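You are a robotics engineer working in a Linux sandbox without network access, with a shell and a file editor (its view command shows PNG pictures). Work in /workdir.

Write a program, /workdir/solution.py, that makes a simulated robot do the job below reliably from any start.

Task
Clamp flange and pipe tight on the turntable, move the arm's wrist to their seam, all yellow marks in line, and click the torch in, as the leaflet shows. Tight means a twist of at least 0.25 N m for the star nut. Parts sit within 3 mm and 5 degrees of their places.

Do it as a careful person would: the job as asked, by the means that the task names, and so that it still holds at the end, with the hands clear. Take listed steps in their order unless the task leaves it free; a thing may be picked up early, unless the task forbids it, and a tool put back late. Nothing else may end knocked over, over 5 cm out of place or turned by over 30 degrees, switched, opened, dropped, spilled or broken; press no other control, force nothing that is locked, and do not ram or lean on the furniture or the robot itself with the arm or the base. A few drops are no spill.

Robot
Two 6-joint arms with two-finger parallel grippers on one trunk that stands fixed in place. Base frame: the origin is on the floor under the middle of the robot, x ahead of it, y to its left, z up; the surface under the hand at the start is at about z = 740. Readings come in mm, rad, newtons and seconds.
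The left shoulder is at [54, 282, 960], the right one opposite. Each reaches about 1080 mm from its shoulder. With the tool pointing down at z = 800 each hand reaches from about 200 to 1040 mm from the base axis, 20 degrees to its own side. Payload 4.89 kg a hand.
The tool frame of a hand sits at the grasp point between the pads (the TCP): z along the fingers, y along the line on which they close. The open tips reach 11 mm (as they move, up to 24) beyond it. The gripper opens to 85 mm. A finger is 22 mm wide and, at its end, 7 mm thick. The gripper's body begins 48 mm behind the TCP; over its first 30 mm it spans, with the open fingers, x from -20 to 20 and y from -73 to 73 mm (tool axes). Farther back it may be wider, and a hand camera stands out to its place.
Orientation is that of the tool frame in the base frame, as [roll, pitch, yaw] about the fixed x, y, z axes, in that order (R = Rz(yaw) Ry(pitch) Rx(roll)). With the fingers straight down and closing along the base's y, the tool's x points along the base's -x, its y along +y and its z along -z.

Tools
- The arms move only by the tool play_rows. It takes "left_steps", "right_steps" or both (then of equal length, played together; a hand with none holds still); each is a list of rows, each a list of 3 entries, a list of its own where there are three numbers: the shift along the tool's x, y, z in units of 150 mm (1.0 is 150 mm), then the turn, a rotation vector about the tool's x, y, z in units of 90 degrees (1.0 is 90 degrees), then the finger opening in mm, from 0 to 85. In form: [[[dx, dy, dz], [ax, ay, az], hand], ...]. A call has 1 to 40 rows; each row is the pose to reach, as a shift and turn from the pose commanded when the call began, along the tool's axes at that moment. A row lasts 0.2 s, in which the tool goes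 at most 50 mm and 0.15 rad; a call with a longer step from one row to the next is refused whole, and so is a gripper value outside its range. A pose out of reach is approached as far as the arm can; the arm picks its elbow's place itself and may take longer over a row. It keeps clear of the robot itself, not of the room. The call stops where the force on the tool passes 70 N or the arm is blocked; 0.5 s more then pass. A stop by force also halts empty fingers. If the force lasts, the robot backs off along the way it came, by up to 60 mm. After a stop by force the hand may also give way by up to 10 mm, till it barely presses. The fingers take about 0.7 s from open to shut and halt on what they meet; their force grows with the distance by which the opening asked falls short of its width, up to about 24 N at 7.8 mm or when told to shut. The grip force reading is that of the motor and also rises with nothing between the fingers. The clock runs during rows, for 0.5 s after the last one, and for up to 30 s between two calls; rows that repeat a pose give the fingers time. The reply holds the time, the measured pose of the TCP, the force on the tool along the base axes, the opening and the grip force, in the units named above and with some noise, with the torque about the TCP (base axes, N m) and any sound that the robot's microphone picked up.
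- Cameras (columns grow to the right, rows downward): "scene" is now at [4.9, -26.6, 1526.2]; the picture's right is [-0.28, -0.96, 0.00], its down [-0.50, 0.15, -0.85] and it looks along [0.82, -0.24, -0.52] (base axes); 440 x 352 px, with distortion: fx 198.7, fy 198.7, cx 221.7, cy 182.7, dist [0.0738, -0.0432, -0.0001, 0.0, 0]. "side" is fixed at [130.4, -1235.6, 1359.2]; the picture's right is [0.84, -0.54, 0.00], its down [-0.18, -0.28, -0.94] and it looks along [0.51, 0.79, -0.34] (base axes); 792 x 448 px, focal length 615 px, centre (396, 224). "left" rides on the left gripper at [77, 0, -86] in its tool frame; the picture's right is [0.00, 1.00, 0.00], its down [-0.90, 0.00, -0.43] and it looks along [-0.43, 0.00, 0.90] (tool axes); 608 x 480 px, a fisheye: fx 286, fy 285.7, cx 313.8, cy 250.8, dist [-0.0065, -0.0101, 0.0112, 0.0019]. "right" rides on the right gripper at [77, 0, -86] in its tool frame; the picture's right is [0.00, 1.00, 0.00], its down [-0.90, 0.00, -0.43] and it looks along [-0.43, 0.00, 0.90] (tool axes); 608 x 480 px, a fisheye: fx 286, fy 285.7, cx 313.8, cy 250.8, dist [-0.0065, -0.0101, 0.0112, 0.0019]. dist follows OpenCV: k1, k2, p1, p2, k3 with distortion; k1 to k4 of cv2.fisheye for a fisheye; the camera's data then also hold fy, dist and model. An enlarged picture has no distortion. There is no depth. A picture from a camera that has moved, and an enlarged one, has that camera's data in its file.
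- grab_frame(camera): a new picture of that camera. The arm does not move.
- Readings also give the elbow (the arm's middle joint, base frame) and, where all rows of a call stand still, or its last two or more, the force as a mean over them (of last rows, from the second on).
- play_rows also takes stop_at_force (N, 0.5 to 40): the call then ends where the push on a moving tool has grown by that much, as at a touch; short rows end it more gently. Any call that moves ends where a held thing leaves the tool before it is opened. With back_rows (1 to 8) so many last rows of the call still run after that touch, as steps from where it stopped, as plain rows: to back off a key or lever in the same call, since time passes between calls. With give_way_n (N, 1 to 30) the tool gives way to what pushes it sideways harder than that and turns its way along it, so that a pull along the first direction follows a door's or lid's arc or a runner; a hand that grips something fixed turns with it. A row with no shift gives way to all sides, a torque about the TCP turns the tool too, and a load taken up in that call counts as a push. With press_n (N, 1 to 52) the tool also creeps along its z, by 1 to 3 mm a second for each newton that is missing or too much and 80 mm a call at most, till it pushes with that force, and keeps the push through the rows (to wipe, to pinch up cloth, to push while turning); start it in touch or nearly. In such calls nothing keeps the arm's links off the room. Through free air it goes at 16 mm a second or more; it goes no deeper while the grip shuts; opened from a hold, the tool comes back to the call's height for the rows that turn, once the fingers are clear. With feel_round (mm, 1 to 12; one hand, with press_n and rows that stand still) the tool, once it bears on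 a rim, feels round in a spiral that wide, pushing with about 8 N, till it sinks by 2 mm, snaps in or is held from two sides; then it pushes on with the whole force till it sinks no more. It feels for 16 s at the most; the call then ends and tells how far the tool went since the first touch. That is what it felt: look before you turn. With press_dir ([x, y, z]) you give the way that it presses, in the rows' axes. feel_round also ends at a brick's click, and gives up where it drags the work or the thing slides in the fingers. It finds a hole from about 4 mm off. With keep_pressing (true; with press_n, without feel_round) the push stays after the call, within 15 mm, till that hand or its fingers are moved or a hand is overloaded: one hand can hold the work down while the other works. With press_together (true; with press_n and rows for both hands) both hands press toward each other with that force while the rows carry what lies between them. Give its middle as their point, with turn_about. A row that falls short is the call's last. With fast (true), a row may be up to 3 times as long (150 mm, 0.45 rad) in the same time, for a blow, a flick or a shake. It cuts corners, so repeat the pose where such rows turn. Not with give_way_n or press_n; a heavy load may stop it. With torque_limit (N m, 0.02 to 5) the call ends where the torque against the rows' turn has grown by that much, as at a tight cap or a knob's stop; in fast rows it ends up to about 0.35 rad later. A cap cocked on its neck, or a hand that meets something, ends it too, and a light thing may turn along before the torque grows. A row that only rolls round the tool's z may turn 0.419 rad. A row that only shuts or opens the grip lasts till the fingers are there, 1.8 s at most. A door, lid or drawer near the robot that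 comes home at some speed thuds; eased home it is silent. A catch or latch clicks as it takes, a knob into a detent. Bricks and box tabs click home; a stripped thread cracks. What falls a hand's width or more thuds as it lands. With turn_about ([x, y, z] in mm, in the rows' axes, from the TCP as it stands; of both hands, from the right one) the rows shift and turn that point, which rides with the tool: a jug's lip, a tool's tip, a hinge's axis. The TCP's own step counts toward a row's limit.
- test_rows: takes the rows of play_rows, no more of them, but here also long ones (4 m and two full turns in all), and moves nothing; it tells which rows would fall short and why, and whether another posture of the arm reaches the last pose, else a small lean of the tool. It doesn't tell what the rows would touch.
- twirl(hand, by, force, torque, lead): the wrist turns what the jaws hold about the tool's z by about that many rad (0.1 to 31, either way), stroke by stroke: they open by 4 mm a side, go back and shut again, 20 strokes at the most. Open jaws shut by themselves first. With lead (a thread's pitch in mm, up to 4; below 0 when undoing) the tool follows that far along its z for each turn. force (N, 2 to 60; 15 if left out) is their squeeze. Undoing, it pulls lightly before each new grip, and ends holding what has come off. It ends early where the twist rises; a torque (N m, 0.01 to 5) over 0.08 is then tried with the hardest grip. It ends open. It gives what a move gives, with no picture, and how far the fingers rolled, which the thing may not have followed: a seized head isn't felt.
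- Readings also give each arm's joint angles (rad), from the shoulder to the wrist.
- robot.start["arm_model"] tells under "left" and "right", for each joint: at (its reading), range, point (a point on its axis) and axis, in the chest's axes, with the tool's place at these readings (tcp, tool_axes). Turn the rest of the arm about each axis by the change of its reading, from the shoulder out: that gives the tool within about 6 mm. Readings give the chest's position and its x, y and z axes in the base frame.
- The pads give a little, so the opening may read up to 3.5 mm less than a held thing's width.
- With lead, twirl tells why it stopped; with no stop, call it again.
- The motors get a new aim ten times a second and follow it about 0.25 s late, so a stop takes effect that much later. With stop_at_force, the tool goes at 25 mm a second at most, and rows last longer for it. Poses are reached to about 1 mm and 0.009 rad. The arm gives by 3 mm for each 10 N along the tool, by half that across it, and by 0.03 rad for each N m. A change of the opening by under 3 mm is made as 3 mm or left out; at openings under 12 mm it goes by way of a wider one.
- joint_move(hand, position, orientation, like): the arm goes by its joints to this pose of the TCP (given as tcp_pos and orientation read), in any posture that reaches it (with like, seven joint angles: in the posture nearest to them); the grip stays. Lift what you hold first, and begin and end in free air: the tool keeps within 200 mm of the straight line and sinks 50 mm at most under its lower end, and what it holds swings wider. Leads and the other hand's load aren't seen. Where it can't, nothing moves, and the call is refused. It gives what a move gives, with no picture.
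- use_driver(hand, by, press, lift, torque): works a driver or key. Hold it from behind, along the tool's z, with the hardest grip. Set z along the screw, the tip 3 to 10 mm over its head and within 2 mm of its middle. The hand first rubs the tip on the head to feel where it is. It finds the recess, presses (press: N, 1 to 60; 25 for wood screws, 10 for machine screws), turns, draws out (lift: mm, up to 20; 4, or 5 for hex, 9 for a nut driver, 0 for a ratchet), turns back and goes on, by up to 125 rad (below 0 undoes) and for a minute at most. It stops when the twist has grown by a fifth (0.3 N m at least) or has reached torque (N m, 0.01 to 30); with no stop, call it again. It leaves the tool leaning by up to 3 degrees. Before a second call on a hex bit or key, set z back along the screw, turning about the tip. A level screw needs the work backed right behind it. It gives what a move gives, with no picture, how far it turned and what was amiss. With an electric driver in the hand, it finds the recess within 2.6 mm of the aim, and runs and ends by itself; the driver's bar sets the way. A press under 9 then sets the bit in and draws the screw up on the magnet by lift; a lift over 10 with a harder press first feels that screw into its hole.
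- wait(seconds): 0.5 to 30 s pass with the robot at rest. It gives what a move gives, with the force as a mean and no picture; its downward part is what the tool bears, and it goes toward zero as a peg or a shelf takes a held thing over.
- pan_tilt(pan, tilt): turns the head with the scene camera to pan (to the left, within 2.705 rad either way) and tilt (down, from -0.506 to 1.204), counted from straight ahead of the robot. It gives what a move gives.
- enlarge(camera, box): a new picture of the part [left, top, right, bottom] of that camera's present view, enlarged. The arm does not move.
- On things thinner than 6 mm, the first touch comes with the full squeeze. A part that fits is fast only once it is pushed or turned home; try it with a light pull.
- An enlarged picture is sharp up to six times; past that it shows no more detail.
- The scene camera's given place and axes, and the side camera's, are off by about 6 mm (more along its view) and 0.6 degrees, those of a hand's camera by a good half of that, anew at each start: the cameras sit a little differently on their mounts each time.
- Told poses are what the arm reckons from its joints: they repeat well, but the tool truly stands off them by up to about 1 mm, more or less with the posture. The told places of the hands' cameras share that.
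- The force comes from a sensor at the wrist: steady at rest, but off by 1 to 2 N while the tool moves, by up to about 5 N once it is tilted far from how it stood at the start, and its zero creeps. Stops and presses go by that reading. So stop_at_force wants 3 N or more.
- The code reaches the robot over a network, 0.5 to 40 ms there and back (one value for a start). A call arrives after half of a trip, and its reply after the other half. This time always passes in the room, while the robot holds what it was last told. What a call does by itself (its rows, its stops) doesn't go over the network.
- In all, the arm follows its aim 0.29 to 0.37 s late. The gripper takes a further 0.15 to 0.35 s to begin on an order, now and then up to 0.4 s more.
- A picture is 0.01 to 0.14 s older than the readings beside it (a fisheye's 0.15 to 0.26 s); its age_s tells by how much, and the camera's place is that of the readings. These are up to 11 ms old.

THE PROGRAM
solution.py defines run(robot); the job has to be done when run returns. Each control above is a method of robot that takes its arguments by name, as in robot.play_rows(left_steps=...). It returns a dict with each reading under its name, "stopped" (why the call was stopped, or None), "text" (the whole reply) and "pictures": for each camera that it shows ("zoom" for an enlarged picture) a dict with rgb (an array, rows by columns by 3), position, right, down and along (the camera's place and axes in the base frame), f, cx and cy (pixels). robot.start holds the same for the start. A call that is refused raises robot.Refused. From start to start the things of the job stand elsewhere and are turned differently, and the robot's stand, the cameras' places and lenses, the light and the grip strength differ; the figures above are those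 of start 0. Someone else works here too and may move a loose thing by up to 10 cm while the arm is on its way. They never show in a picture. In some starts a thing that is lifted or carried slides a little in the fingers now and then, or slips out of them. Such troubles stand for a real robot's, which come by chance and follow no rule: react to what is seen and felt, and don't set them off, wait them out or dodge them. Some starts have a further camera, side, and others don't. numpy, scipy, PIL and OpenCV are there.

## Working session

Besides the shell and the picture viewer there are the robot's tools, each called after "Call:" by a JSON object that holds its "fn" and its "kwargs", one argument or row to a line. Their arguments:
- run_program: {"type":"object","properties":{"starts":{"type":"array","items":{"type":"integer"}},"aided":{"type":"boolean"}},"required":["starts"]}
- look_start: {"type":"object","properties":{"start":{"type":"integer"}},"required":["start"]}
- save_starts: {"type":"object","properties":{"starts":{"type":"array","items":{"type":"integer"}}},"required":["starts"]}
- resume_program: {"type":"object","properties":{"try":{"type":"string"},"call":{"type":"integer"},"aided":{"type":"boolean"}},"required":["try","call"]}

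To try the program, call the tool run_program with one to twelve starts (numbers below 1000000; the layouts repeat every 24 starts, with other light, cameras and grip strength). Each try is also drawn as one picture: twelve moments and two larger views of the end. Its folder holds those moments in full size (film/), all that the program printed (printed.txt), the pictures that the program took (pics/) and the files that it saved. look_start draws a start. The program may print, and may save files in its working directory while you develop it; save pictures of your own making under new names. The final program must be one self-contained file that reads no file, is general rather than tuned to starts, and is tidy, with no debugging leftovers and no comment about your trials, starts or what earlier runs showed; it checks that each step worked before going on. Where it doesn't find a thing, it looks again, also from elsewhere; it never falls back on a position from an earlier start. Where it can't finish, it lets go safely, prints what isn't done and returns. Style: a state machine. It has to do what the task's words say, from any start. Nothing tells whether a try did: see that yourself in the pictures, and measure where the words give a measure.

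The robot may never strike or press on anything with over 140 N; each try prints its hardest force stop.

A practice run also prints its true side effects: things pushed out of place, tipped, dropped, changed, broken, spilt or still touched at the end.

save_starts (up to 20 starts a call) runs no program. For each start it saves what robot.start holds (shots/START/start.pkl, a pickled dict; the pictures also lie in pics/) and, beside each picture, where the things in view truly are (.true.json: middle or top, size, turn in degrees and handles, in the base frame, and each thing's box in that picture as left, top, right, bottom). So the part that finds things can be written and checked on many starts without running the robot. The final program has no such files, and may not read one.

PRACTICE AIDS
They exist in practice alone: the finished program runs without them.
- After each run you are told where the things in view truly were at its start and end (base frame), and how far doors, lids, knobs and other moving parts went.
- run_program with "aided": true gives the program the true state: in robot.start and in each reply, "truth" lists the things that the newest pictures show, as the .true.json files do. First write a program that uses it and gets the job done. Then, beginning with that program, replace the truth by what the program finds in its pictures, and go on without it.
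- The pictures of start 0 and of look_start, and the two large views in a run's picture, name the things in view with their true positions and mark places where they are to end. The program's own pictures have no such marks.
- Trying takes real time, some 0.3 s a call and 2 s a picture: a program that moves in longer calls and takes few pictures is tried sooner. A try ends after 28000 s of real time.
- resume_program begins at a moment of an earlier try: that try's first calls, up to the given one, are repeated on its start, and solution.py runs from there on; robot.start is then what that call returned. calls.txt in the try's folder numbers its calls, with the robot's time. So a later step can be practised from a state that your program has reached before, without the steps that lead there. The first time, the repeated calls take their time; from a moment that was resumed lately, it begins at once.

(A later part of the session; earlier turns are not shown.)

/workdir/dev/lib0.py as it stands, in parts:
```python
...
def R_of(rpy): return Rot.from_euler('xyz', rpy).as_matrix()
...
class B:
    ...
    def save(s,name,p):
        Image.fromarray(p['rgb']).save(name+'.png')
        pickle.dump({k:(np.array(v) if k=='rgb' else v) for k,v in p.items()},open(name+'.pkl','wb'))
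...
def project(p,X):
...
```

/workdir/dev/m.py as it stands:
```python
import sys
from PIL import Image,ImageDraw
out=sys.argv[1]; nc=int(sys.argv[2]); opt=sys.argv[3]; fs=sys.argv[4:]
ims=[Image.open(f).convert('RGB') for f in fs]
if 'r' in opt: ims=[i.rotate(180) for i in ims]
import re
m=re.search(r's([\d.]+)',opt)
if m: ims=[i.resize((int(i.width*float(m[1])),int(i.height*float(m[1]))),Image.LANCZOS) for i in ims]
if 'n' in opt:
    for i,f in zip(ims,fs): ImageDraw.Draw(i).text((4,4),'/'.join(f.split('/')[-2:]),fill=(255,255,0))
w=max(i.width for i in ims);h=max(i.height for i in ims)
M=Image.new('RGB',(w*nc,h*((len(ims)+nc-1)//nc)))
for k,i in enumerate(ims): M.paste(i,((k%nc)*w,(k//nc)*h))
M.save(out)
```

Call:
{"fn": "run_program", "kwargs": {
  "starts": [0],
  "aided": true
}}

```text
start 0: the program ran to its end; ended at 54 s after 56 calls; force stops 0; side effects: none; picture: runs/005_start0/film.png
truly, at the start (base frame, mm): copper mandrel middle [706.0, -52.0, 758.0], turned -99.0 degrees; steel flange middle [851.0, 43.0, 746.0], turned 94.0 degrees; pipe stub middle [718.0, 58.0, 765.0], turned -52.0 degrees; brass clamp washer middle [983.0, 39.0, 745.0], turned -174.0 degrees; star nut middle [796.0, 250.0, 755.0], turned -110.0 degrees; teaching torch middle [893.0, -489.0, 756.0], turned -45.0 degrees; forearm middle [788.0, -352.0, 910.0], turned to 45.0 degrees (shut 15.0, open 120.0); wrist middle [743.0, -412.0, 901.0], turned to 0.0 degrees (shut 0.0, open 60.0); upper arm middle [856.0, -340.0, 945.0], turned to 90.0 degrees (shut -15.0, open 105.0)
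truly, at the end (base frame, mm): copper mandrel middle [706.0, -52.0, 758.0], turned -99.0 degrees; steel flange middle [851.0, 43.0, 746.0], turned 94.0 degrees; pipe stub middle [718.0, 58.0, 765.0], turned -52.0 degrees; brass clamp washer middle [983.0, 39.0, 745.0], turned -174.0 degrees; star nut middle [796.0, 250.0, 755.0], turned -110.0 degrees; teaching torch middle [893.0, -489.0, 756.0], turned -45.0 degrees; leaflet middle [1132.0, -21.0, 873.0], turned -87.0 degrees; upper arm middle [856.0, -340.0, 945.0], turned to 90.0 degrees (shut -15.0, open 105.0); forearm middle [788.0, -352.0, 910.0], turned to 45.0 degrees (shut 15.0, open 120.0)
truly, parts that move: forearm turns from 15 (shut) to 120 (open) degrees: 45 at the start, 45 to 45 on the way, 45 at the end; wrist turns from 0 (shut) to 60 (open) degrees: 0 at the start, 0 to 0 on the way, 0 at the end; upper arm turns from -15 (shut) to 105 (open) degrees: 90 at the start, 90 to 90 on the way, 90 at the end
 -0.5, 0.4] T [0.07, 0.07, -0.02] op 85.2 0.1 None t 1.9
move right [ 780 -200 1060] -> [779.7, -199.2, 1060.1] [-3.139, -0.002, 3.142] F [-0.2, -0.6, -0.3] T [0.09, -0.05, -0.05] op 85.2 0.0 None t 3.5
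move right [ 790 -170  960] -> [790.5, -170.0, 959.8] [-3.14, -0.002, 1.569] F [0.3, 0.1, -0.1] T [-0.03, 0.04, -0.02] op 85.2 0.0 None t 7.1
move right [ 790 -170  960] -> [790.1, -170.0, 960.3] [3.137, 0.002, 3.138] F [0.2, -0.2, -0.5] T [0.0, 0.03, -0.04] op 85.2 0.0 None t 11.2
move right [ 790 -170  960] -> [790.3, -170.2, 960.2] [3.142, 0.0, -1.569] F [-0.1, 0.1, -0.2] T [0.0, -0.04, -0.02] op 85.2 0.1 None t 15.3
move right [ 790 -170  960] -> [790.4, -170.1, 959.4] [3.138, 0.0, -0.259] F [0.3, 0.4, -0.3] T [-0.07, 0.04, -0.03] op 85.2 0.2 None t 19.0
move right [ 790 -170 1060] -> [789.0, -170.1, 1060.0] [-3.136, 0.003, 3.142] F [0.1, 0.2, -0.3] T [-0.06, 0.03, -0.04] op 85.2 0.2 None t 24.7
move right [ 850 -340 1030] -> [849.9, -340.1, 1029.2] [3.137, -0.002, 3.14] F [-0.2, -0.1, -0.4] T [0.0, -0.02, -0.02] op 85.2 0.1 None t 26.7
move right [ 850 -500 1030] -> [850.5, -500.4, 1030.2] [3.137, -0.002, 3.14] F [0.4, 0.3, -0.5] T [-0.06, 0.07, 0.0] op 85.2 0.1 None t 29.8
move right [ 850 -560  920] -> [849.7, -560.1, 920.4] [-3.135, 0.004, 3.14] F [0.1, 0.2, -0.6] T [-0.03, 0.01, -0.04] op 85.2 0.1 None t 32.6
move right [ 750 -500 1060] -> [750.6, -500.4, 1059.3] [3.138, 0.004, -3.133] F [-0.1, 0.1, -0.7] T [-0.03, -0.03, -0.01] op 85.2 0.1 None t 34.8
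move right [ 600 -400 1060] -> [599.8, -399.1, 1061.3] [-3.138, -0.005, 3.14] F [-0.1, 0.4, 0.2] T [-0.05, 0.0, -0.02] op 85.2 0.0 None t 36.5
move right [ 633.9 -403.7  988.8] -> [634.3, -403.8, 989.0] [3.14, 0.92, -3.002] F [-1.0, 2.6, -0.9] T [-0.26, -0.23, -0.36] op 85.2 0.1 None t 39.1
move right [ 675.3 -250.   964.6] -> [675.9, -250.1, 963.9] [-3.138, 0.878, -3.137] F [-1.6, 2.2, -1.3] T [-0.21, -0.32, -0.29] op 85.2 0.0 None t 42.1
move right [ 674.1 -128.8  895.3] -> [674.1, -128.4, 895.9] [-3.142, 0.974, 3.059] F [-1.4, 2.4, -1.4] T [-0.21, -0.3, -0.32] op 85.2 0.0 None t 44.9
move right [ 650 -100 1000] -> [649.9, -100.7, 1000.3] [3.136, -0.002, 3.14] F [0.4, 0.3, -0.6] T [-0.06, 0.06, -0.04] op 85.2 0.0 None t 48.1
move right [740 -50 860] -> [740.0, -50.0, 860.2] [3.14, 0.002, 3.14] F [-0.1, 0.4, -0.4] T [-0.05, -0.02, -0.01] op 85.2 0.1 None t 50.1
move right [800  50 860] -> [799.8, 50.3, 859.0] [-3.135, 0.0, -3.135] F [-0.5, -0.1, -0.7] T [-0.01, -0.09, -0.01] op 85.2 0.1 None t 52.8
```

```bash
cd /workdir; d=runs/005_start0; python3 dev/m.py my/a.png 3 n $d/a1.png $d/a1_0.png $d/b0_0.png $d/b0_1.png $d/b1_1.png $d/b2_0.png; python3 dev/m.py my/b.png 3 nr $d/c0_0.png $d/c0_2.png $d/c1_0.png $d/c1_1.png $d/c2_0.png $d/c2_1.png; python3 dev/m.py my/c.png 3 ns0.7 $d/d0_?.png $d/d1_[023].png
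```

```text
(no output)
```

View /workdir/my/a.png

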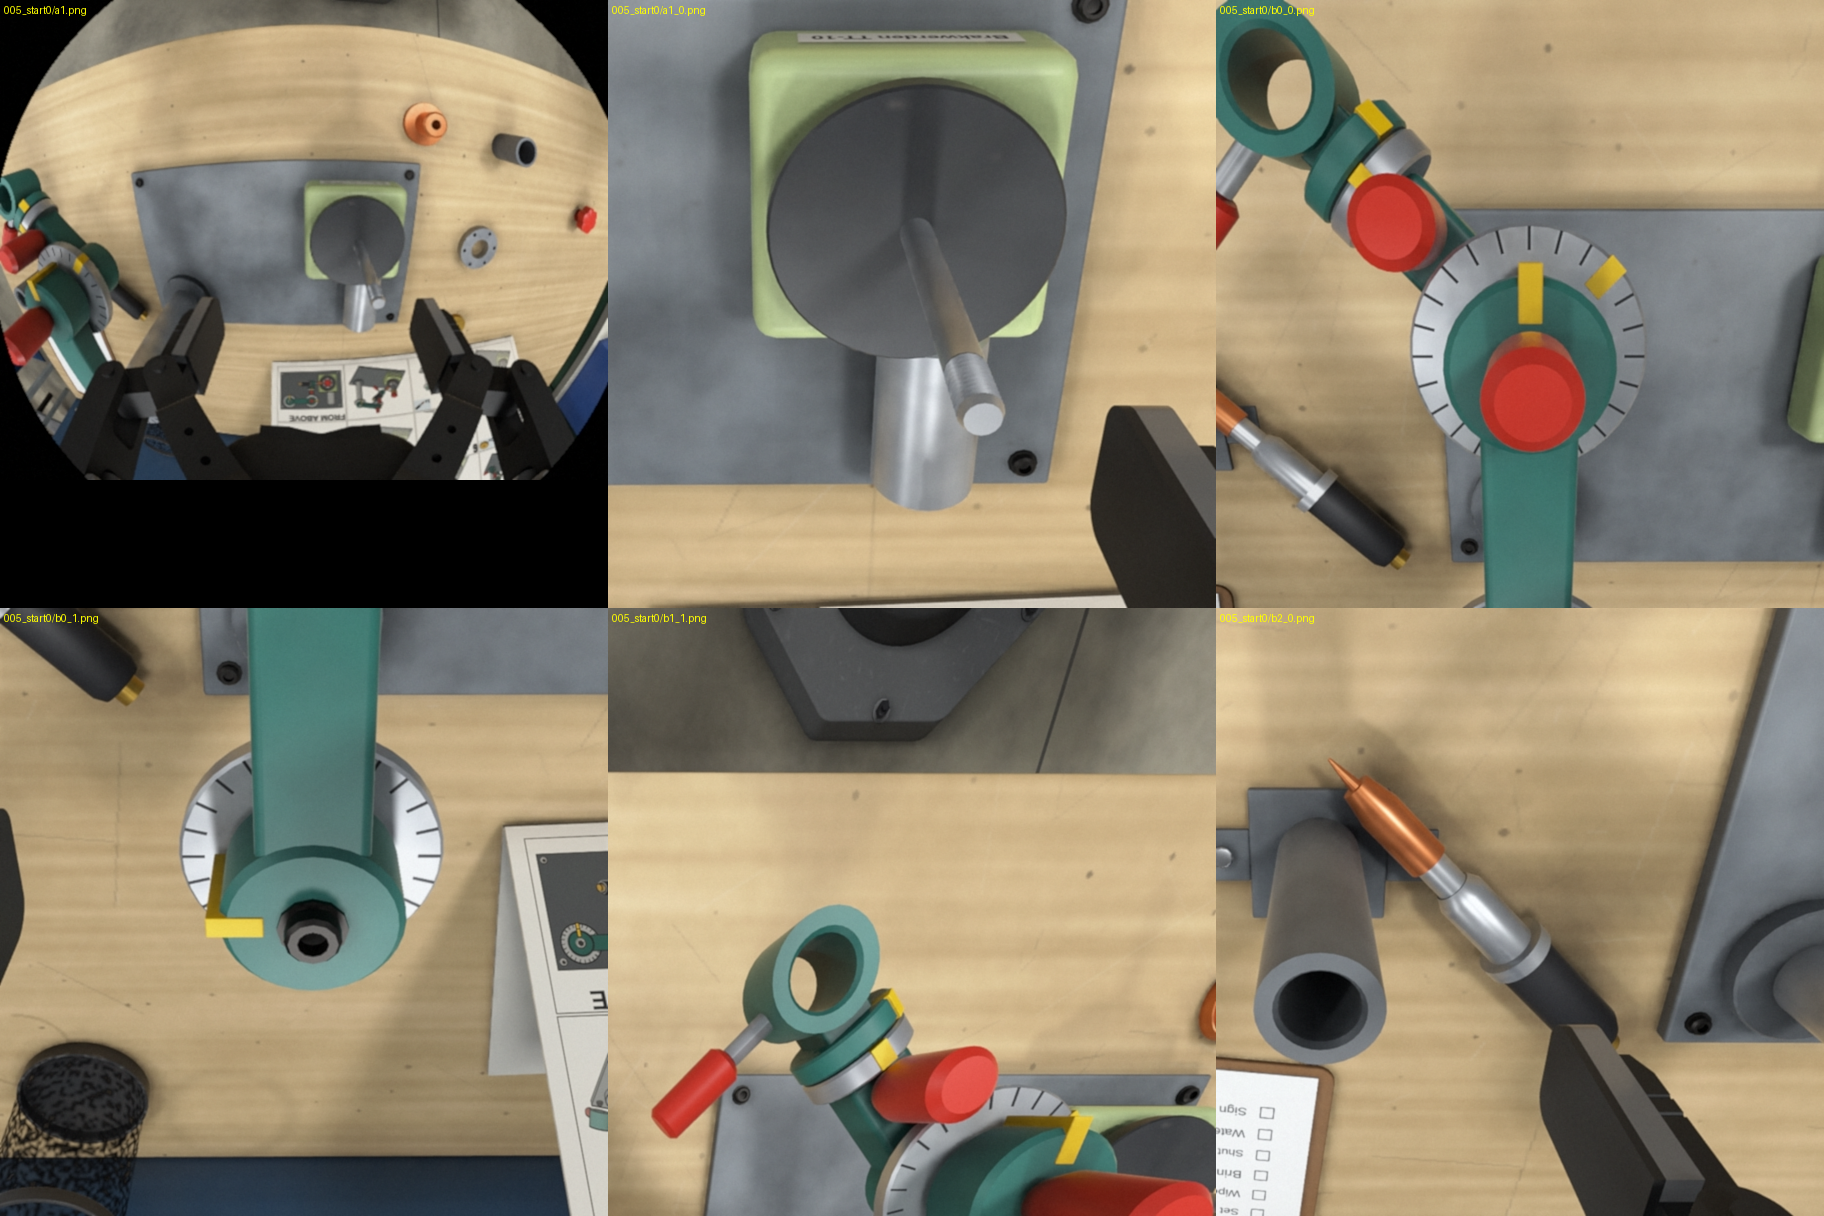

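View /workdir/my/b.png

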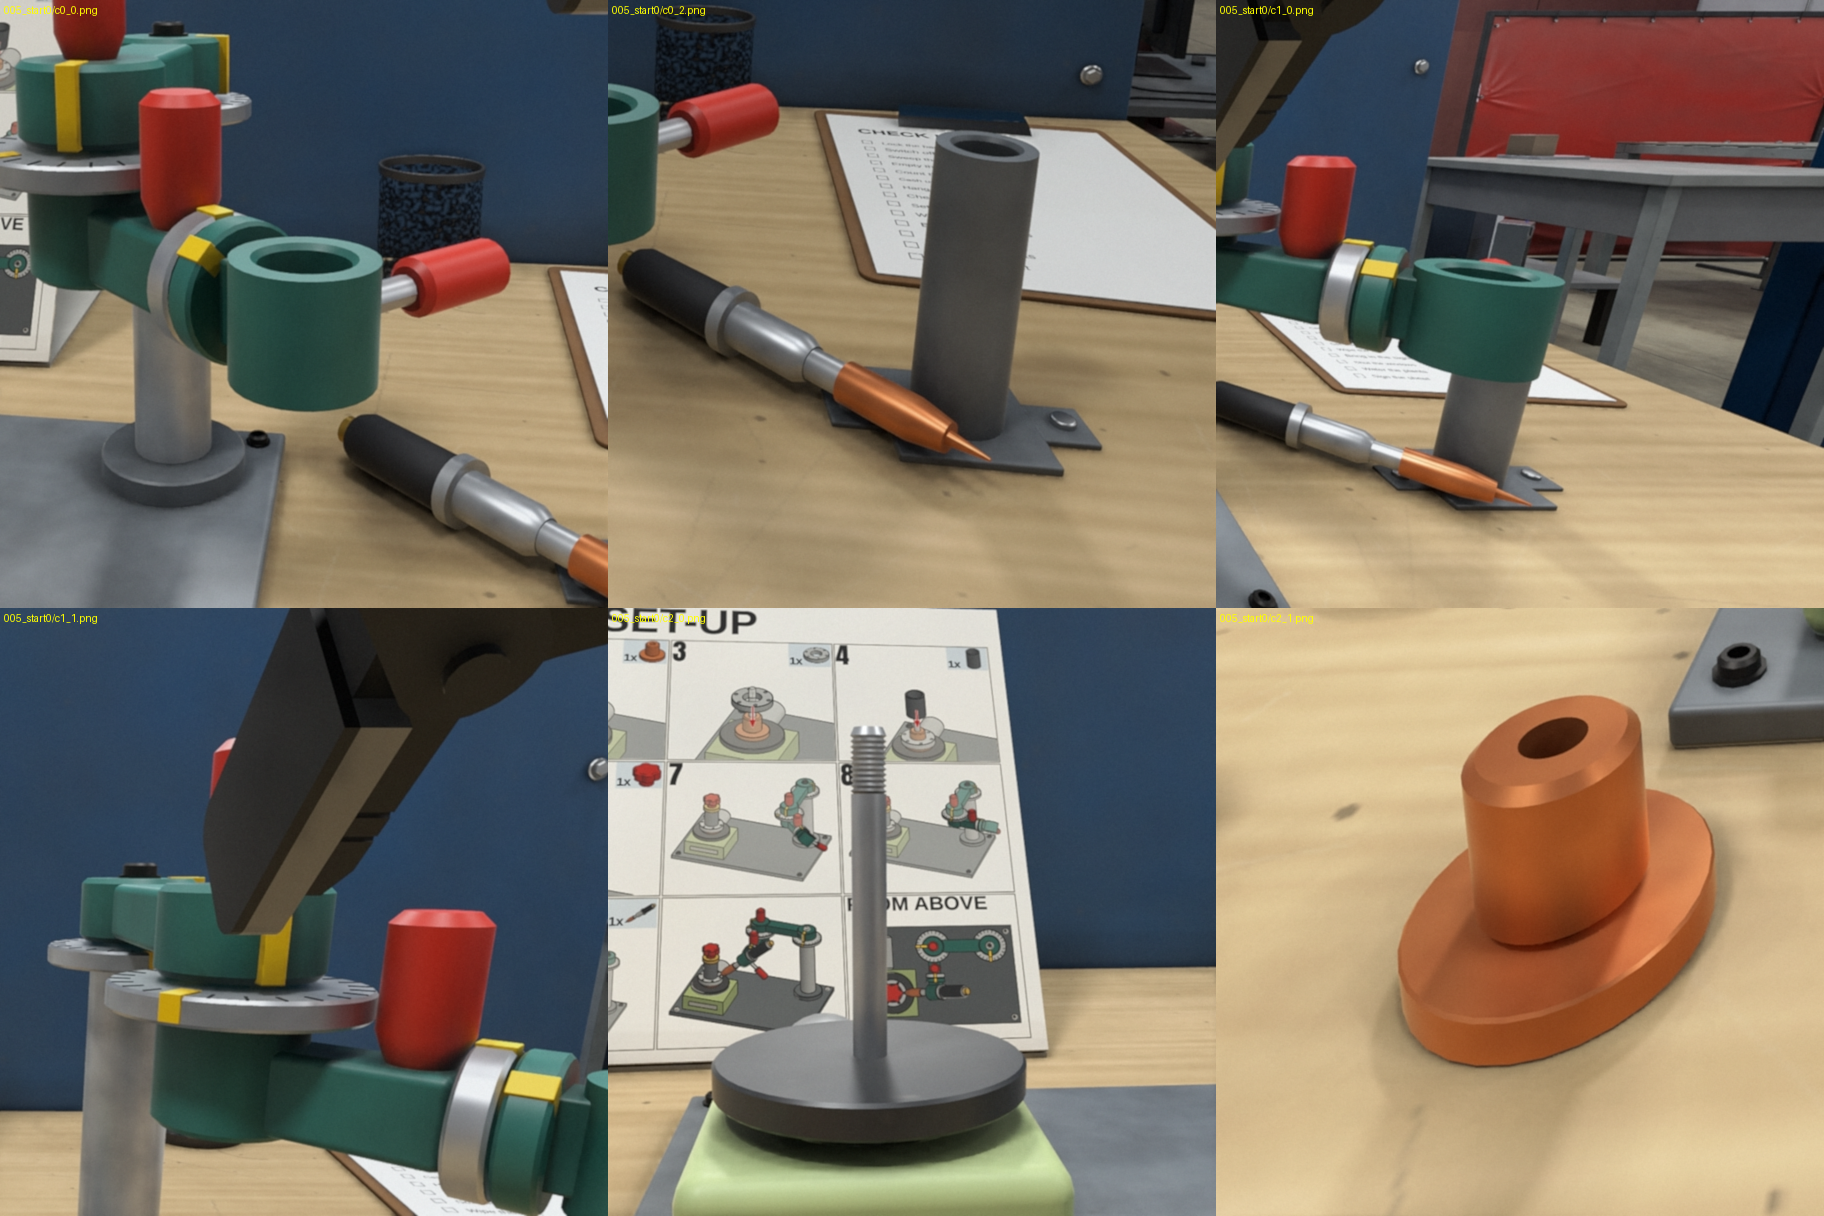

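View /workdir/my/c.png

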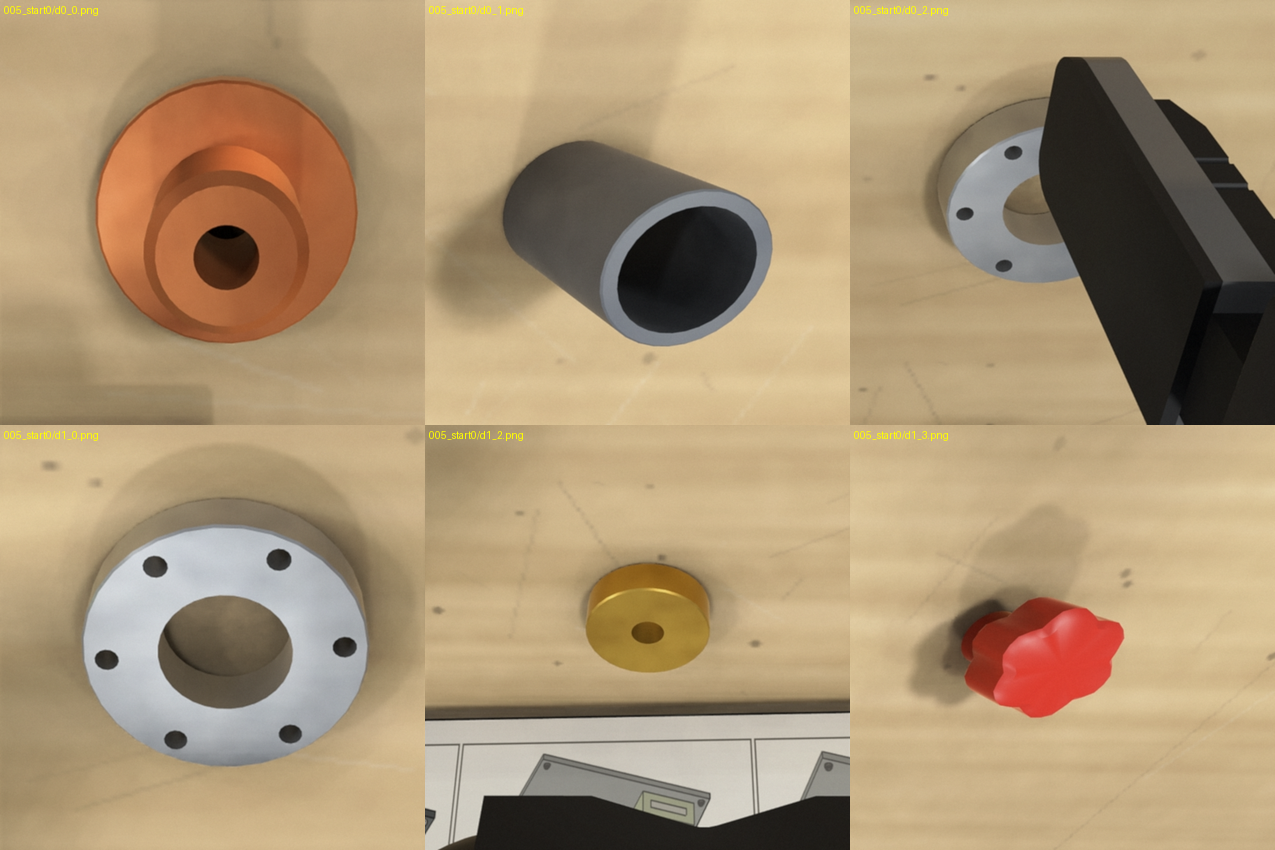

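```bash
cd /workdir; cat > dev/t1.py <<'EOF'
import pickle,numpy as np,glob
exec(open('/workdir/dev/lib0.py').read())
np.set_printoptions(precision=3,suppress=True,linewidth=200)
C=np.array([[0,1,0],[-.9026,0,-.4305],[-.4305,0,.9026]]).T
for s in range(8):
    st=pickle.load(open(f'shots/{s}/start.pkl','rb'))
    for h in('left','right'):
        p=st['pictures'][h]; R=R_of(st[h+'_orientation']); t=np.array(st[h+'_tcp_pos'])
        M=R.T@np.array([p['right'],p['down'],p['along']]).T
        print(s,h,R.T@(p['position']-t),np.degrees(Rot.from_matrix(C.T@M).as_rotvec()),p['f'],p['fy'],p['cx'],p['cy'],p['dist'])
for f in sorted(glob.glob('runs/005_start0/??.pkl')):
    p=pickle.load(open(f,'rb')); t,R=p['tool']
    M=R.T@np.array([p['right'],p['down'],p['along']]).T
    print(f,R.T@(p['position']-t),np.degrees(Rot.from_matrix(C.T@M).as_rotvec()))
EOF
python3 dev/t1.py
cat > dev/ba.py <<'EOF'
import pickle,numpy as np,glob,cv2,itertools,sys
from scipy.optimize import least_squares
exec(open('/workdir/dev/lib0.py').read())
np.set_printoptions(precision=3,suppress=True,linewidth=200)
def rays(p,uv):
    uv=np.asarray(uv,float)
    x=(uv[:,0]-p['cx'])/p['f']; y=(uv[:,1]-p['cy'])/p.get('fy',p['f'])
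    if p.get('model')=='fisheye':
        td=np.hypot(x,y)+1e-12; th=td.copy(); k=p['dist']
        for _ in range(10): th=td/(1+k[0]*th**2+k[1]*th**4+k[2]*th**6+k[3]*th**8)
        return np.c_[np.sin(th)*x/td,np.sin(th)*y/td,np.cos(th)]
    d=np.c_[x,y,np.ones_like(x)]; return d/np.linalg.norm(d,axis=1)[:,None]
def axes(p): return np.array([p['right'],p['down'],p['along']]).T
if __name__=='__main__':
    fs=sorted(glob.glob(sys.argv[1]))
    P=[pickle.load(open(f,'rb')) for f in fs]
    sift=cv2.SIFT_create(contrastThreshold=0.01,enable_precise_upscale=True)
    K=[]
    for p in P:
        g=cv2.cvtColor(p['rgb'],cv2.COLOR_RGB2GRAY)
        k,d=sift.detectAndCompute(g,None); K.append((np.array([a.pt for a in k]),d))
    M=[]
    for i,j in itertools.combinations(range(len(P)),2):
        if np.linalg.norm(P[i]['position']-P[j]['position'])<30: continue
        m=cv2.BFMatcher().knnMatch(K[i][1],K[j][1],k=2)
        m=[a for a,b in m if a.distance<.7*b.distance]
        if not m: continue
        a=rays(P[i],K[i][0][[x.queryIdx for x in m]]); b=rays(P[j],K[j][0][[x.trainIdx for x in m]])
        M.append((i,j,a,b))
    def res(x,M):
        out=[]
        dR=Rot.from_rotvec(np.radians(x[3:6])).as_matrix()
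        for i,j,a,b in M:
            A,Bm=axes(P[i]),axes(P[j])
            t=P[j]['position']+Bm@x[:3]-P[i]['position']-A@x[:3]; t/=np.linalg.norm(t)
            u=a@(A@dR).T; v=b@(Bm@dR).T
            n1=np.cross(t,u); n2=np.cross(t,v)
            out.append((n1*v).sum(1)/np.sqrt((n1**2).sum(1)+(n2**2).sum(1))*286)
        return out
    r=res(np.zeros(6),M)
    M=[(i,j,a[abs(e)<5],b[abs(e)<5]) for (i,j,a,b),e in zip(M,r) if (abs(e)<5).sum()>8]
    s=least_squares(lambda x:np.concatenate(res(x,M)),np.zeros(6),loss='cauchy',f_scale=.3)
    print(s.x, np.sqrt(np.diag(np.linalg.inv(s.jac.T@s.jac)))*.3)
    for (i,j,a,b),e in zip(M,res(s.x,M)): print(fs[i][-9:],fs[j][-9:],len(e),np.round([np.median(e),np.median(abs(e))],2),end=' | ')
EOF
python3 dev/ba.py 'runs/005_start0/??.pkl'; echo; python3 dev/ba.py 'runs/005_start0/a?.pkl'; echo;  python3 dev/ba.py 'runs/005_start0/a*.pkl' | head -1
```

```text
0 left [ 76.529   1.066 -85.553] [ 0.045 -0.105  0.07 ] 286.0 285.7 313.8 250.8 [-0.006 -0.01   0.011  0.002]
0 right [ 75.2     0.896 -86.1  ] [ 0.026 -0.048  0.082] 286.0 285.7 313.8 250.8 [-0.006 -0.01   0.011  0.002]
1 left [ 77.101  -1.02  -85.2  ] [ 0.018 -0.01   0.011] 286.0 285.7 313.8 250.8 [-0.006 -0.01   0.011  0.002]
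1 right [ 78.457  -0.137 -86.115] [-0.002  0.071  0.012] 286.0 285.7 313.8 250.8 [-0.006 -0.01   0.011  0.002]
2 left [ 76.301   0.529 -85.7  ] [-0.046 -0.031 -0.055] 286.0 285.7 313.8 250.8 [-0.006 -0.01   0.011  0.002]
2 right [ 75.7    -0.304 -86.1  ] [-0.013 -0.07  -0.011] 286.0 285.7 313.8 250.8 [-0.006 -0.01   0.011  0.002]
3 left [ 75.9    -0.186 -85.5  ] [-0.102  0.102  0.062] 286.0 285.7 313.8 250.8 [-0.006 -0.01   0.011  0.002]
3 right [ 76.201  -1.29  -86.399] [-0.064  0.064  0.144] 286.0 285.7 313.8 250.8 [-0.006 -0.01   0.011  0.002]
4 left [ 77.2    -0.405 -85.599] [ 0.023 -0.098 -0.026] 286.0 285.7 313.8 250.8 [-0.006 -0.01   0.011  0.002]
4 right [ 77.971  -0.373 -85.644] [-0.063 -0.104 -0.131] 286.0 285.7 313.8 250.8 [-0.006 -0.01   0.011  0.002]
5 left [ 76.7     1.018 -85.401] [0.095 0.008 0.072] 286.0 285.7 313.8 250.8 [-0.006 -0.01   0.011  0.002]
5 right [ 75.329   0.615 -86.051] [ 0.102 -0.042  0.003] 286.0 285.7 313.8 250.8 [-0.006 -0.01   0.011  0.002]
6 left [ 76.1     0.505 -85.   ] [0.005 0.066 0.036] 286.0 285.7 313.8 250.8 [-0.006 -0.01   0.011  0.002]
6 right [ 75.698  -1.256 -85.799] [-0.018  0.083 -0.007] 286.0 285.7 313.8 250.8 [-0.006 -0.01   0.011  0.002]
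7 left [ 76.529   0.767 -85.252] [ 0.051 -0.028 -0.027] 286.0 285.7 313.8 250.8 [-0.006 -0.01   0.011  0.002]
7 right [ 75.272   0.08  -85.95 ] [-0.035  0.038  0.025] 286.0 285.7 313.8 250.8 [-0.006 -0.01   0.011  0.002]
runs/005_start0/a0.pkl [ 77.375   1.324 -86.048] [-0.015 -0.052 -0.013]
runs/005_start0/a1.pkl [ 75.429   0.523 -85.85 ] [ 0.051 -0.019  0.004]
runs/005_start0/a2.pkl [ 76.303  -1.398 -86.099] [0.05  0.066 0.082]
runs/005_start0/a3.pkl [ 78.016  -0.809 -86.103] [ 0.006 -0.038 -0.046]
runs/005_start0/b0.pkl [ 75.472   0.374 -85.848] [ 0.001 -0.004  0.01 ]
runs/005_start0/b1.pkl [ 75.673   0.774 -85.846] [-0.014 -0.021  0.022]
runs/005_start0/b2.pkl [ 75.258   1.011 -86.21 ] [0.107 0.022 0.014]
runs/005_start0/c0.pkl [ 75.927   0.312 -84.691] [0.103 0.066 0.035]
runs/005_start0/c1.pkl [ 76.118   0.618 -84.973] [0.052 0.09  0.029]
runs/005_start0/c2.pkl [ 76.287   0.495 -85.053] [0.047 0.008 0.013]
runs/005_start0/d0.pkl [ 75.329   0.817 -86.05 ] [ 0.071 -0.032 -0.008]
runs/005_start0/d1.pkl [ 75.492   0.93  -86.108] [ 0.065  0.002 -0.03 ]
[-1.418 -0.558 -0.051 -0.031  0.058 -0.058] [0.078 0.104 0.159 0.014 0.012 0.012]
t0/a0.pkl t0/a1.pkl 98 [0.   0.16] | t0/a0.pkl t0/a2.pkl 126 [-0.11  0.22] | t0/a0.pkl t0/a3.pkl 89 [0.04 0.28] | t0/a0.pkl t0/b0.pkl 25 [-0.04  0.36] | t0/a0.pkl t0/b1.pkl 12 [0.04 0.26] | t0/a0.pkl t0/c0.pkl 23 [0.17 0.18] | t0/a0.pkl t0/c1.pkl 32 [-0.13  0.16] | t0/a0.pkl t0/c2.pkl 22 [0.05 0.21] | t0/a0.pkl t0/d0.pkl 13 [0.06 0.71] | t0/a1.pkl t0/a2.pkl 135 [0.03 0.22] | t0/a1.pkl t0/a3.pkl 75 [-0.04  0.4 ] | t0/a1.pkl t0/b0.pkl 105 [-0.15  0.33] | t0/a1.pkl t0/b1.pkl 45 [-0.24  0.33] | t0/a1.pkl t0/b2.pkl 47 [0.12 0.96] | t0/a1.pkl t0/c0.pkl 18 [0.14 0.22] | t0/a1.pkl t0/c1.pkl 50 [-0.21  0.29] | t0/a1.pkl t0/c2.pkl 30 [-0.05  0.12] | t0/a1.pkl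 t0/d0.pkl 109 [0.04 0.3 ] | t0/a1.pkl t0/d1.pkl 100 [0.36 0.92] | t0/a2.pkl t0/a3.pkl 84 [-0.02  0.29] | t0/a2.pkl t0/b0.pkl 86 [0.1  0.31] | t0/a2.pkl t0/b1.pkl 30 [0.05 0.25] | t0/a2.pkl t0/c0.pkl 43 [0.37 0.42] | t0/a2.pkl t0/c1.pkl 55 [-0.01  0.17] | t0/a2.pkl t0/c2.pkl 53 [-0.04  0.23] | t0/a2.pkl t0/d0.pkl 9 [-0.03  0.51] | t0/a2.pkl t0/d1.pkl 15 [-0.09  0.3 ] | t0/a3.pkl t0/b0.pkl 29 [0.03 0.44] | t0/a3.pkl t0/c2.pkl 11 [-0.15  0.52] | t0/a3.pkl t0/d1.pkl 10 [0.16 0.23] | t0/b0.pkl t0/b1.pkl 163 [0.   0.15] | t0/b0.pkl t0/b2.pkl 88 [0.41 0.53] | t0/b0.pkl t0/c0.pkl 37 [0.25 0.35] | t0/b0.pkl t0/c1.pkl 56 [0.01 0.19] | t0/b0.pkl t0/c2.pkl 31 [0.17 0.18] | t0/b0.pkl t0/d0.pkl 60 [-0.1   0.26] | t0/b0.pkl t0/d1.pkl 32 [0.7 1.2] | t0/b1.pkl t0/b2.pkl 173 [0.11 0.47] | t0/b1.pkl t0/c0.pkl 48 [0.09 0.27] | t0/b1.pkl t0/c1.pkl 20 [-0.21  0.5 ] | t0/b1.pkl t0/d0.pkl 36 [-0.09  0.29] | t0/b1.pkl t0/d1.pkl 35 [0.63 1.12] | t0/b2.pkl t0/c0.pkl 13 [-0.51  0.54] | t0/b2.pkl t0/d0.pkl 39 [-0.19  0.58] | t0/b2.pkl t0/d1.pkl 46 [0.48 0.77] | t0/c0.pkl t0/c1.pkl 141 [-0.12  0.19] | t0/c0.pkl t0/c2.pkl 68 [-0.12  0.24] | t0/c1.pkl t0/c2.pkl 143 [-0.01  0.2 ] | t0/c1.pkl t0/d0.pkl 11 [-0.11  0.38] | t0/c2.pkl t0/d0.pkl 20 [0.12 0.35] | t0/d0.pkl t0/d1.pkl 84 [1.31 1.32] | 
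[-5.396  8.116 60.386  0.021  2.637 -5.506] [ 2.544  5.489 11.083  0.023  1.501  3.161]
t0/a0.pkl t0/a1.pkl 98 [0.01 0.16] | t0/a0.pkl t0/a2.pkl 126 [-0.02  0.17] | t0/a0.pkl t0/a3.pkl 89 [-0.    0.27] | t0/a1.pkl t0/a2.pkl 135 [0.06 0.22] | t0/a1.pkl t0/a3.pkl 75 [-0.05  0.33] | t0/a2.pkl t0/a3.pkl 84 [-0.05  0.3 ] | 
[-4.686  7.453 57.281  0.025  2.107 -4.371] [ 2.494  5.375 11.216  0.022  1.41   2.969]
```

```bash
cd /workdir; cat > dev/ortho.py <<'EOF'
import pickle,numpy as np,cv2,sys
exec(open('/workdir/dev/lib0.py').read())
def axes(p): return np.array([p['right'],p['down'],p['along']]).T
def corr(p,x):
    q=dict(p); A=axes(p); q['position']=p['position']+A@np.array(x[:3]); A=A@Rot.from_rotvec(np.radians(x[3:6])).as_matrix()
    q['right'],q['down'],q['along']=A.T; return q
X0=[-1.418,-0.558,-0.051,-0.031,0.058,-0.058]
def load(f,x=X0): return corr(pickle.load(open(f,'rb')),x)
def ortho(p,o,u,v,ur,vr,sc=5,grid=10):
    o,u,v=map(lambda a:np.array(a,float),(o,u,v))
    us=np.arange(ur[0],ur[1],1/sc); vs=np.arange(vr[1],vr[0],-1/sc)
    U,V=np.meshgrid(us,vs); X=o+U[...,None]*u+V[...,None]*v
    uv=project(p,X.reshape(-1,3)).reshape(*U.shape,2).astype(np.float32)
    im=cv2.remap(p['rgb'],uv[...,0],uv[...,1],cv2.INTER_CUBIC)
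    ov=im.copy()
    for a in np.arange(np.ceil(ur[0]/grid)*grid,ur[1],grid):
        x=int(round((a-ur[0])*sc)); cv2.line(ov,(x,0),(x,im.shape[0]),(255,0,255),1)
    for a in np.arange(np.ceil(vr[0]/grid)*grid,vr[1],grid):
        y=int(round((vr[1]-a)*sc)); cv2.line(ov,(0,y),(im.shape[1],y),(255,0,255),1)
    im=cv2.addWeighted(im,.65,ov,.35,0)
    for a in np.arange(np.ceil(ur[0]/grid)*grid,ur[1],grid):
        cv2.putText(im,'%d'%a,(int(round((a-ur[0])*sc))+1,10),0,.33,(0,255,255),1)
    for a in np.arange(np.ceil(vr[0]/grid)*grid,vr[1],grid):
        cv2.putText(im,'%d'%a,(0,int(round((vr[1]-a)*sc))-2),0,.33,(0,255,255),1)
    return im
def side(p,xy,ur,vr,sc=5):
    o=np.array([xy[0],xy[1],740.]); d=o-p['position']; d[2]=0; d/=np.linalg.norm(d)
    return ortho(p,o,np.cross(d,[0,0,1]),[0,0,1],ur,vr,sc)
def row(ims,name):
    h=max(i.shape[0] for i in ims)
    Image.fromarray(np.hstack([np.pad(i,((0,h-i.shape[0]),(0,6),(0,0))) for i in ims])).save(name)
EOF
cat > dev/t2.py <<'EOF'
exec(open('/workdir/dev/ortho.py').read())
d='runs/005_start0/'
row([side(load(d+'c2_0.pkl'),(820,-140),(-55,55),(20,175),5.5), side(load(d+'c1_1.pkl'),(800,-340),(-45,70),(135,260),5.5), side(load(d+'c0_0.pkl'),(729.3,-410.7),(-50,65),(125,230),5.5)],'my/a.png')
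e=np.array([1,-1,0])/2**.5
row([ortho(load(d+'b2_0.pkl'),[893,-489,756],[.7071,.7071,0],[-.7071,.7071,0],(-110,110),(-40,40),5)],'my/b.png')
EOF
python3 dev/t2.py
```

```text
(no output)
```

View /workdir/my/a.png

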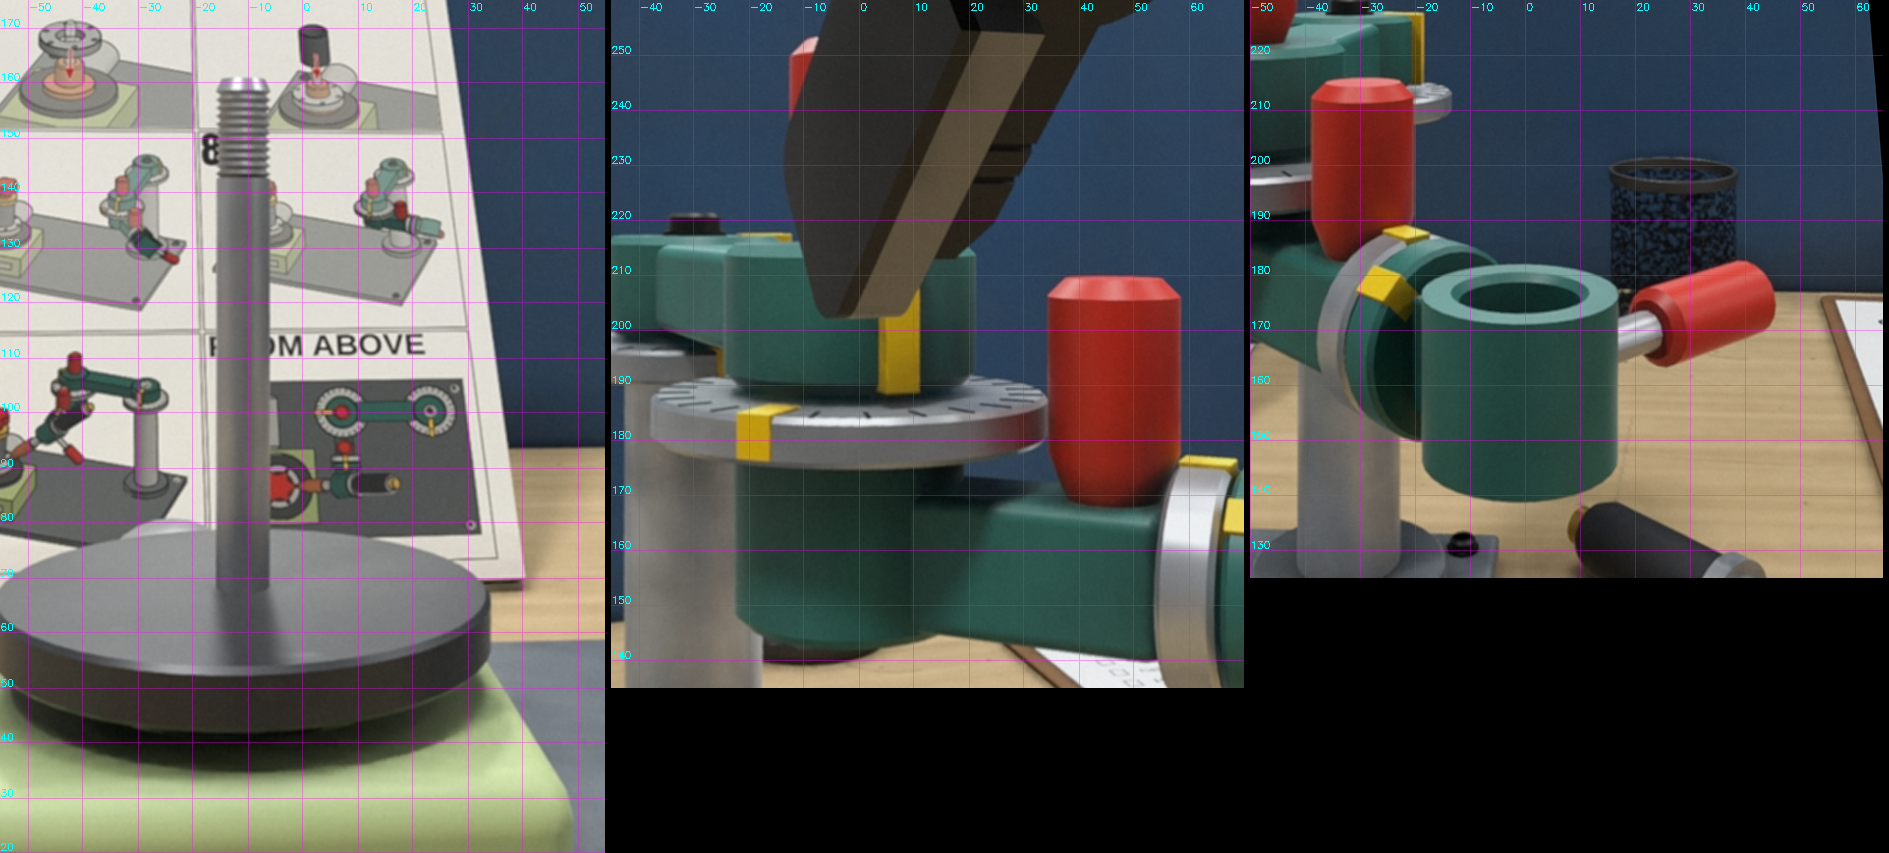

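View /workdir/my/b.png

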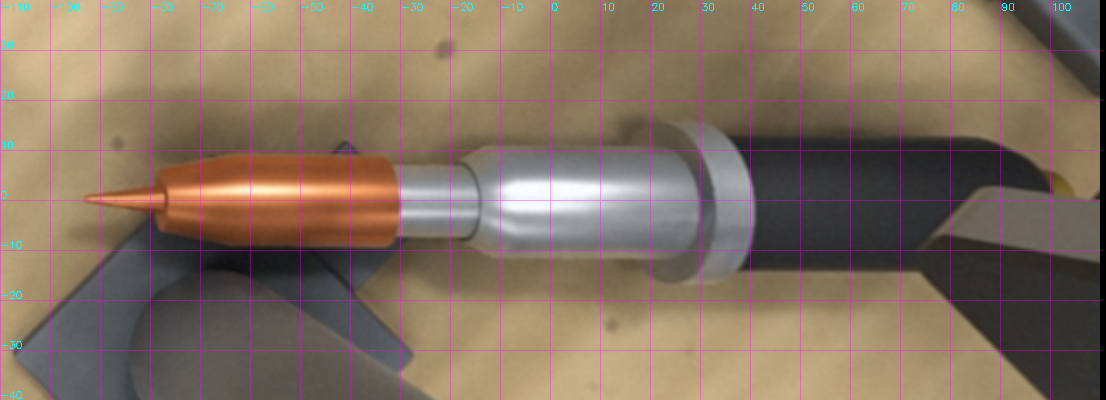

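```bash
cd /workdir; cat > dev/fit0.py <<'EOF'
exec(open('/workdir/dev/ortho.py').read())
from scipy.optimize import least_squares
from scipy.ndimage import map_coordinates
np.set_printoptions(precision=2,suppress=True,linewidth=200)
def unit(v): v=np.asarray(v,float); return v/np.linalg.norm(v,axis=-1,keepdims=True)
def circle(c,a,r,n=60):
    a=unit(a); u=unit(np.cross(a,[.3,.5,.81])); v=np.cross(a,u); t=np.arange(n)[:,None]*2*np.pi/n
    return np.array(c)+r*(np.cos(t)*u+np.sin(t)*v), -np.sin(t)*u+np.cos(t)*v
def flanks(c,a,r,h0,h1,eye,n=12):
    a=unit(a); d=np.array(c)-eye; d-=a*(d@a); D=np.linalg.norm(d); d/=D; s=min(r/D,1)
    h=np.linspace(h0,h1,n)[:,None]
    X=np.vstack([c+h*a+r*(-s*d+k*np.sqrt(1-s*s)*np.cross(a,d)) for k in(-1,1)])
    return X,np.tile(a,(2*n,1))
def line(p,q,n=30):
    p,q=np.array(p,float),np.array(q,float); t=np.linspace(0,1,n)[:,None]
    return p+t*(q-p),np.tile(unit(q-p),(n,1))
def hidden(X,eye,solids):
    out=np.zeros(len(X),bool); D=eye-X
    for c,a,r,h0,h1 in solids:
        a=unit(a); o=X-c; oh=o@a; dh=D@a+1e-9; op=o-oh[:,None]*a; dp=D-dh[:,None]*a
        A=(dp**2).sum(1)+1e-12; Bq=(op*dp).sum(1); Cq=(op**2).sum(1)-(r-.25)**2; s=Bq*Bq-A*Cq
        sq=np.sqrt(np.maximum(s,0)); t0,t1=(-Bq-sq)/A,(-Bq+sq)/A
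        u0,u1=(h0+.25-oh)/dh,(h1-.25-oh)/dh
        lo=np.maximum(np.maximum(t0,np.minimum(u0,u1)),0); hi=np.minimum(np.minimum(t1,np.maximum(u0,u1)),1)
        out|=(s>0)&(lo<hi)
    return out
def snap(p,X,T,w,sig=1.0):
    if 'sm' not in p: p['sm']=cv2.GaussianBlur(p['rgb'].astype(np.float32),(0,0),sig)
    u=project(p,X); t=unit(project(p,X+.05*T)-u); n=np.c_[-t[:,1],t[:,0]]
    s=np.arange(-w-1,w+1.01,.5)
    g=0
    for k in(-2,0,2):
        q=(u[:,None]+s[None,:,None]*n[:,None]+k*t[:,None]).astype(np.float32)
        g=g+cv2.remap(p['sm'],q[...,0],q[...,1],cv2.INTER_CUBIC)/3
    g=np.linalg.norm(g[:,2:]-g[:,:-2],axis=2); s=s[1:-1]
    peak=(g[:,1:-1]>=g[:,:-2])&(g[:,1:-1]>g[:,2:])
    sc=np.where(peak,np.minimum(g[:,1:-1],25)*np.exp(-.5*(s[1:-1]/(.6*w))**2),0)
    k=sc.argmax(1)+1; i=np.arange(len(X)); a,b,c=g[i,k-1],g[i,k],g[i,k+1]
    off=s[k]+.25*(a-c)/np.minimum(a-2*b+c,-1e-6)
    H,W=p['rgb'].shape[:2]
    ok=(sc.max(1)>0)&(b>3)&(u[:,0]>w+2)&(u[:,0]<W-w-3)&(u[:,1]>w+2)&(u[:,1]<H-w-3)&((X-p['position'])@p['along']>10)
    return u+off[:,None]*n,n,ok,np.minimum(b/12,1)
def fit(views,model,P,free,ws=(14,8,5,3),camf=None,prior=None,verbose=True):
    """model(P,eye,i)->(list of (X,T), solids)"""
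    P=dict(P)
    def cam(P,i): return camf(views[i],P,i) if camf else views[i]
    def pts(P,i):
        c=cam(P,i); L,S=model(P,c['position'],i)
        return c,np.vstack([l[0] for l in L]),np.vstack([l[1] for l in L]),S
    for v in views: v['sm']=cv2.GaussianBlur(v['rgb'].astype(np.float32),(0,0),1.0)
    for w in ws:
        obs=[]
        for i in range(len(views)):
            c,X,T,S=pts(P,i); q,n,ok,wt=snap(c,X,T,w); ok&=~hidden(X,c['position'],S); obs.append((q[ok],n[ok],ok,wt[ok]))
        def res(x,split=False):
            Q=dict(P); Q.update(zip(free,x)); out=[]
            for i,(q,n,ok,wt) in enumerate(obs):
                c,X,T,S=pts(Q,i); out.append(((project(c,X[ok])-q)*n).sum(1)*wt if ok.any() else np.zeros(0))
            if split: return out
            if prior: out.append(np.array([(Q[k]-m)/s*.3 for k,(m,s) in prior.items()]))
            return np.concatenate(out)
        s=least_squares(res,[P[k] for k in free],loss='cauchy',f_scale=max(w/6,.4),max_nfev=12,diff_step=None,x_scale='jac')
        P.update(zip(free,s.x))
    if verbose:
        print({k:round(float(P[k]),2) for k in free}); print([(len(e),round(float(np.median(abs(e))),2) if len(e) else 0) for e in res(s.x,True)])
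    ims=[]
    for i,(q,n,ok,wt) in enumerate(obs):
        c,X,T,S=pts(P,i); im=views[i]['rgb'].copy(); vis=~hidden(X,c['position'],S)&((X-c['position'])@c['along']>10)
        for u,o in zip(project(c,X[vis]),ok[vis]):
            if abs(u).max()<2000: cv2.circle(im,(int(u[0]*8),int(u[1]*8)),8,(0,255,0) if o else (255,0,255),-1,cv2.LINE_AA,3)
        ims.append(im)
    return P,ims
Z=np.array([0,0,1.])
def grid(ims,name,nc=3,s=1):
    ims=[cv2.resize(i,None,fx=s,fy=s,interpolation=cv2.INTER_AREA) for i in ims]
    w=max(i.shape[1] for i in ims);h=max(i.shape[0] for i in ims)
    M=np.zeros((h*((len(ims)+nc-1)//nc),w*nc,3),np.uint8)
    for k,i in enumerate(ims): M[(k//nc)*h:(k//nc)*h+i.shape[0],(k%nc)*w:(k%nc)*w+i.shape[1]]=i
    Image.fromarray(M).save(name)
EOF
cat > dev/t3.py <<'EOF'
exec(open('/workdir/dev/fit0.py').read())
d='runs/005_start0/'
names=['a0_0','a1_0','a2_0','a3_0','c2_0','c1_2']
V=[load(d+n+'.pkl') for n in names]
def model(P,eye,i):
    c=np.array([P['x'],P['y'],740.])
    L=[circle(c+Z*P['hd'],Z,P['rd'],120),flanks(c,Z,P['rs'],75,140,eye,25),circle(c+Z*P['hs'],Z,P['rt'],30),flanks(c,Z,P['rd2'],59,64,eye,4)]
    return L,[(c,Z,45,57,P['hd']-1),(c,Z,4.8,60,158)]
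P=dict(x=820,y=-130,hd=66,rd=45,rd2=45,rs=4.8,hs=160,rt=3.5)
P,ims=fit(V,model,P,list(P))
for k in 'abcdef': P['m'+k]=0
P,ims=fit(V,model,P,list(P),camf=lambda v,P,i:corr(v,[P['m'+k] for k in 'abcdef']),prior={'m'+k:(0,s) for k,s in zip('abcdef',[1,1,1,.1,.1,.1])})
grid(ims,'my/a.png',3,.85)
EOF
python3 dev/t3.py
```

```text
{'x': 820.84, 'y': -129.3, 'hd': 68.43, 'rd': 44.41, 'rd2': 31281157241.11, 'rs': 4.85, 'hs': 160.85, 'rt': 3.9}
[(184, 1.24), (193, 0.45), (194, 0.44), (193, 0.86), (196, 0.67), (193, 0.54)]
{'x': 821.18, 'y': -129.54, 'hd': 67.05, 'rd': 44.76, 'rd2': 399397815654859.2, 'rs': 4.85, 'hs': 160.28, 'rt': 3.95, 'ma': -0.35, 'mb': 0.15, 'mc': 0.5, 'md': 0.15, 'me': -0.01, 'mf': 0.03}
[(195, 0.28), (194, 0.32), (194, 0.3), (193, 0.27), (191, 0.68), (189, 0.38)]<string>:12: RuntimeWarning: invalid value encountered in sqrt
<string>:5: RuntimeWarning: invalid value encountered in divide
```

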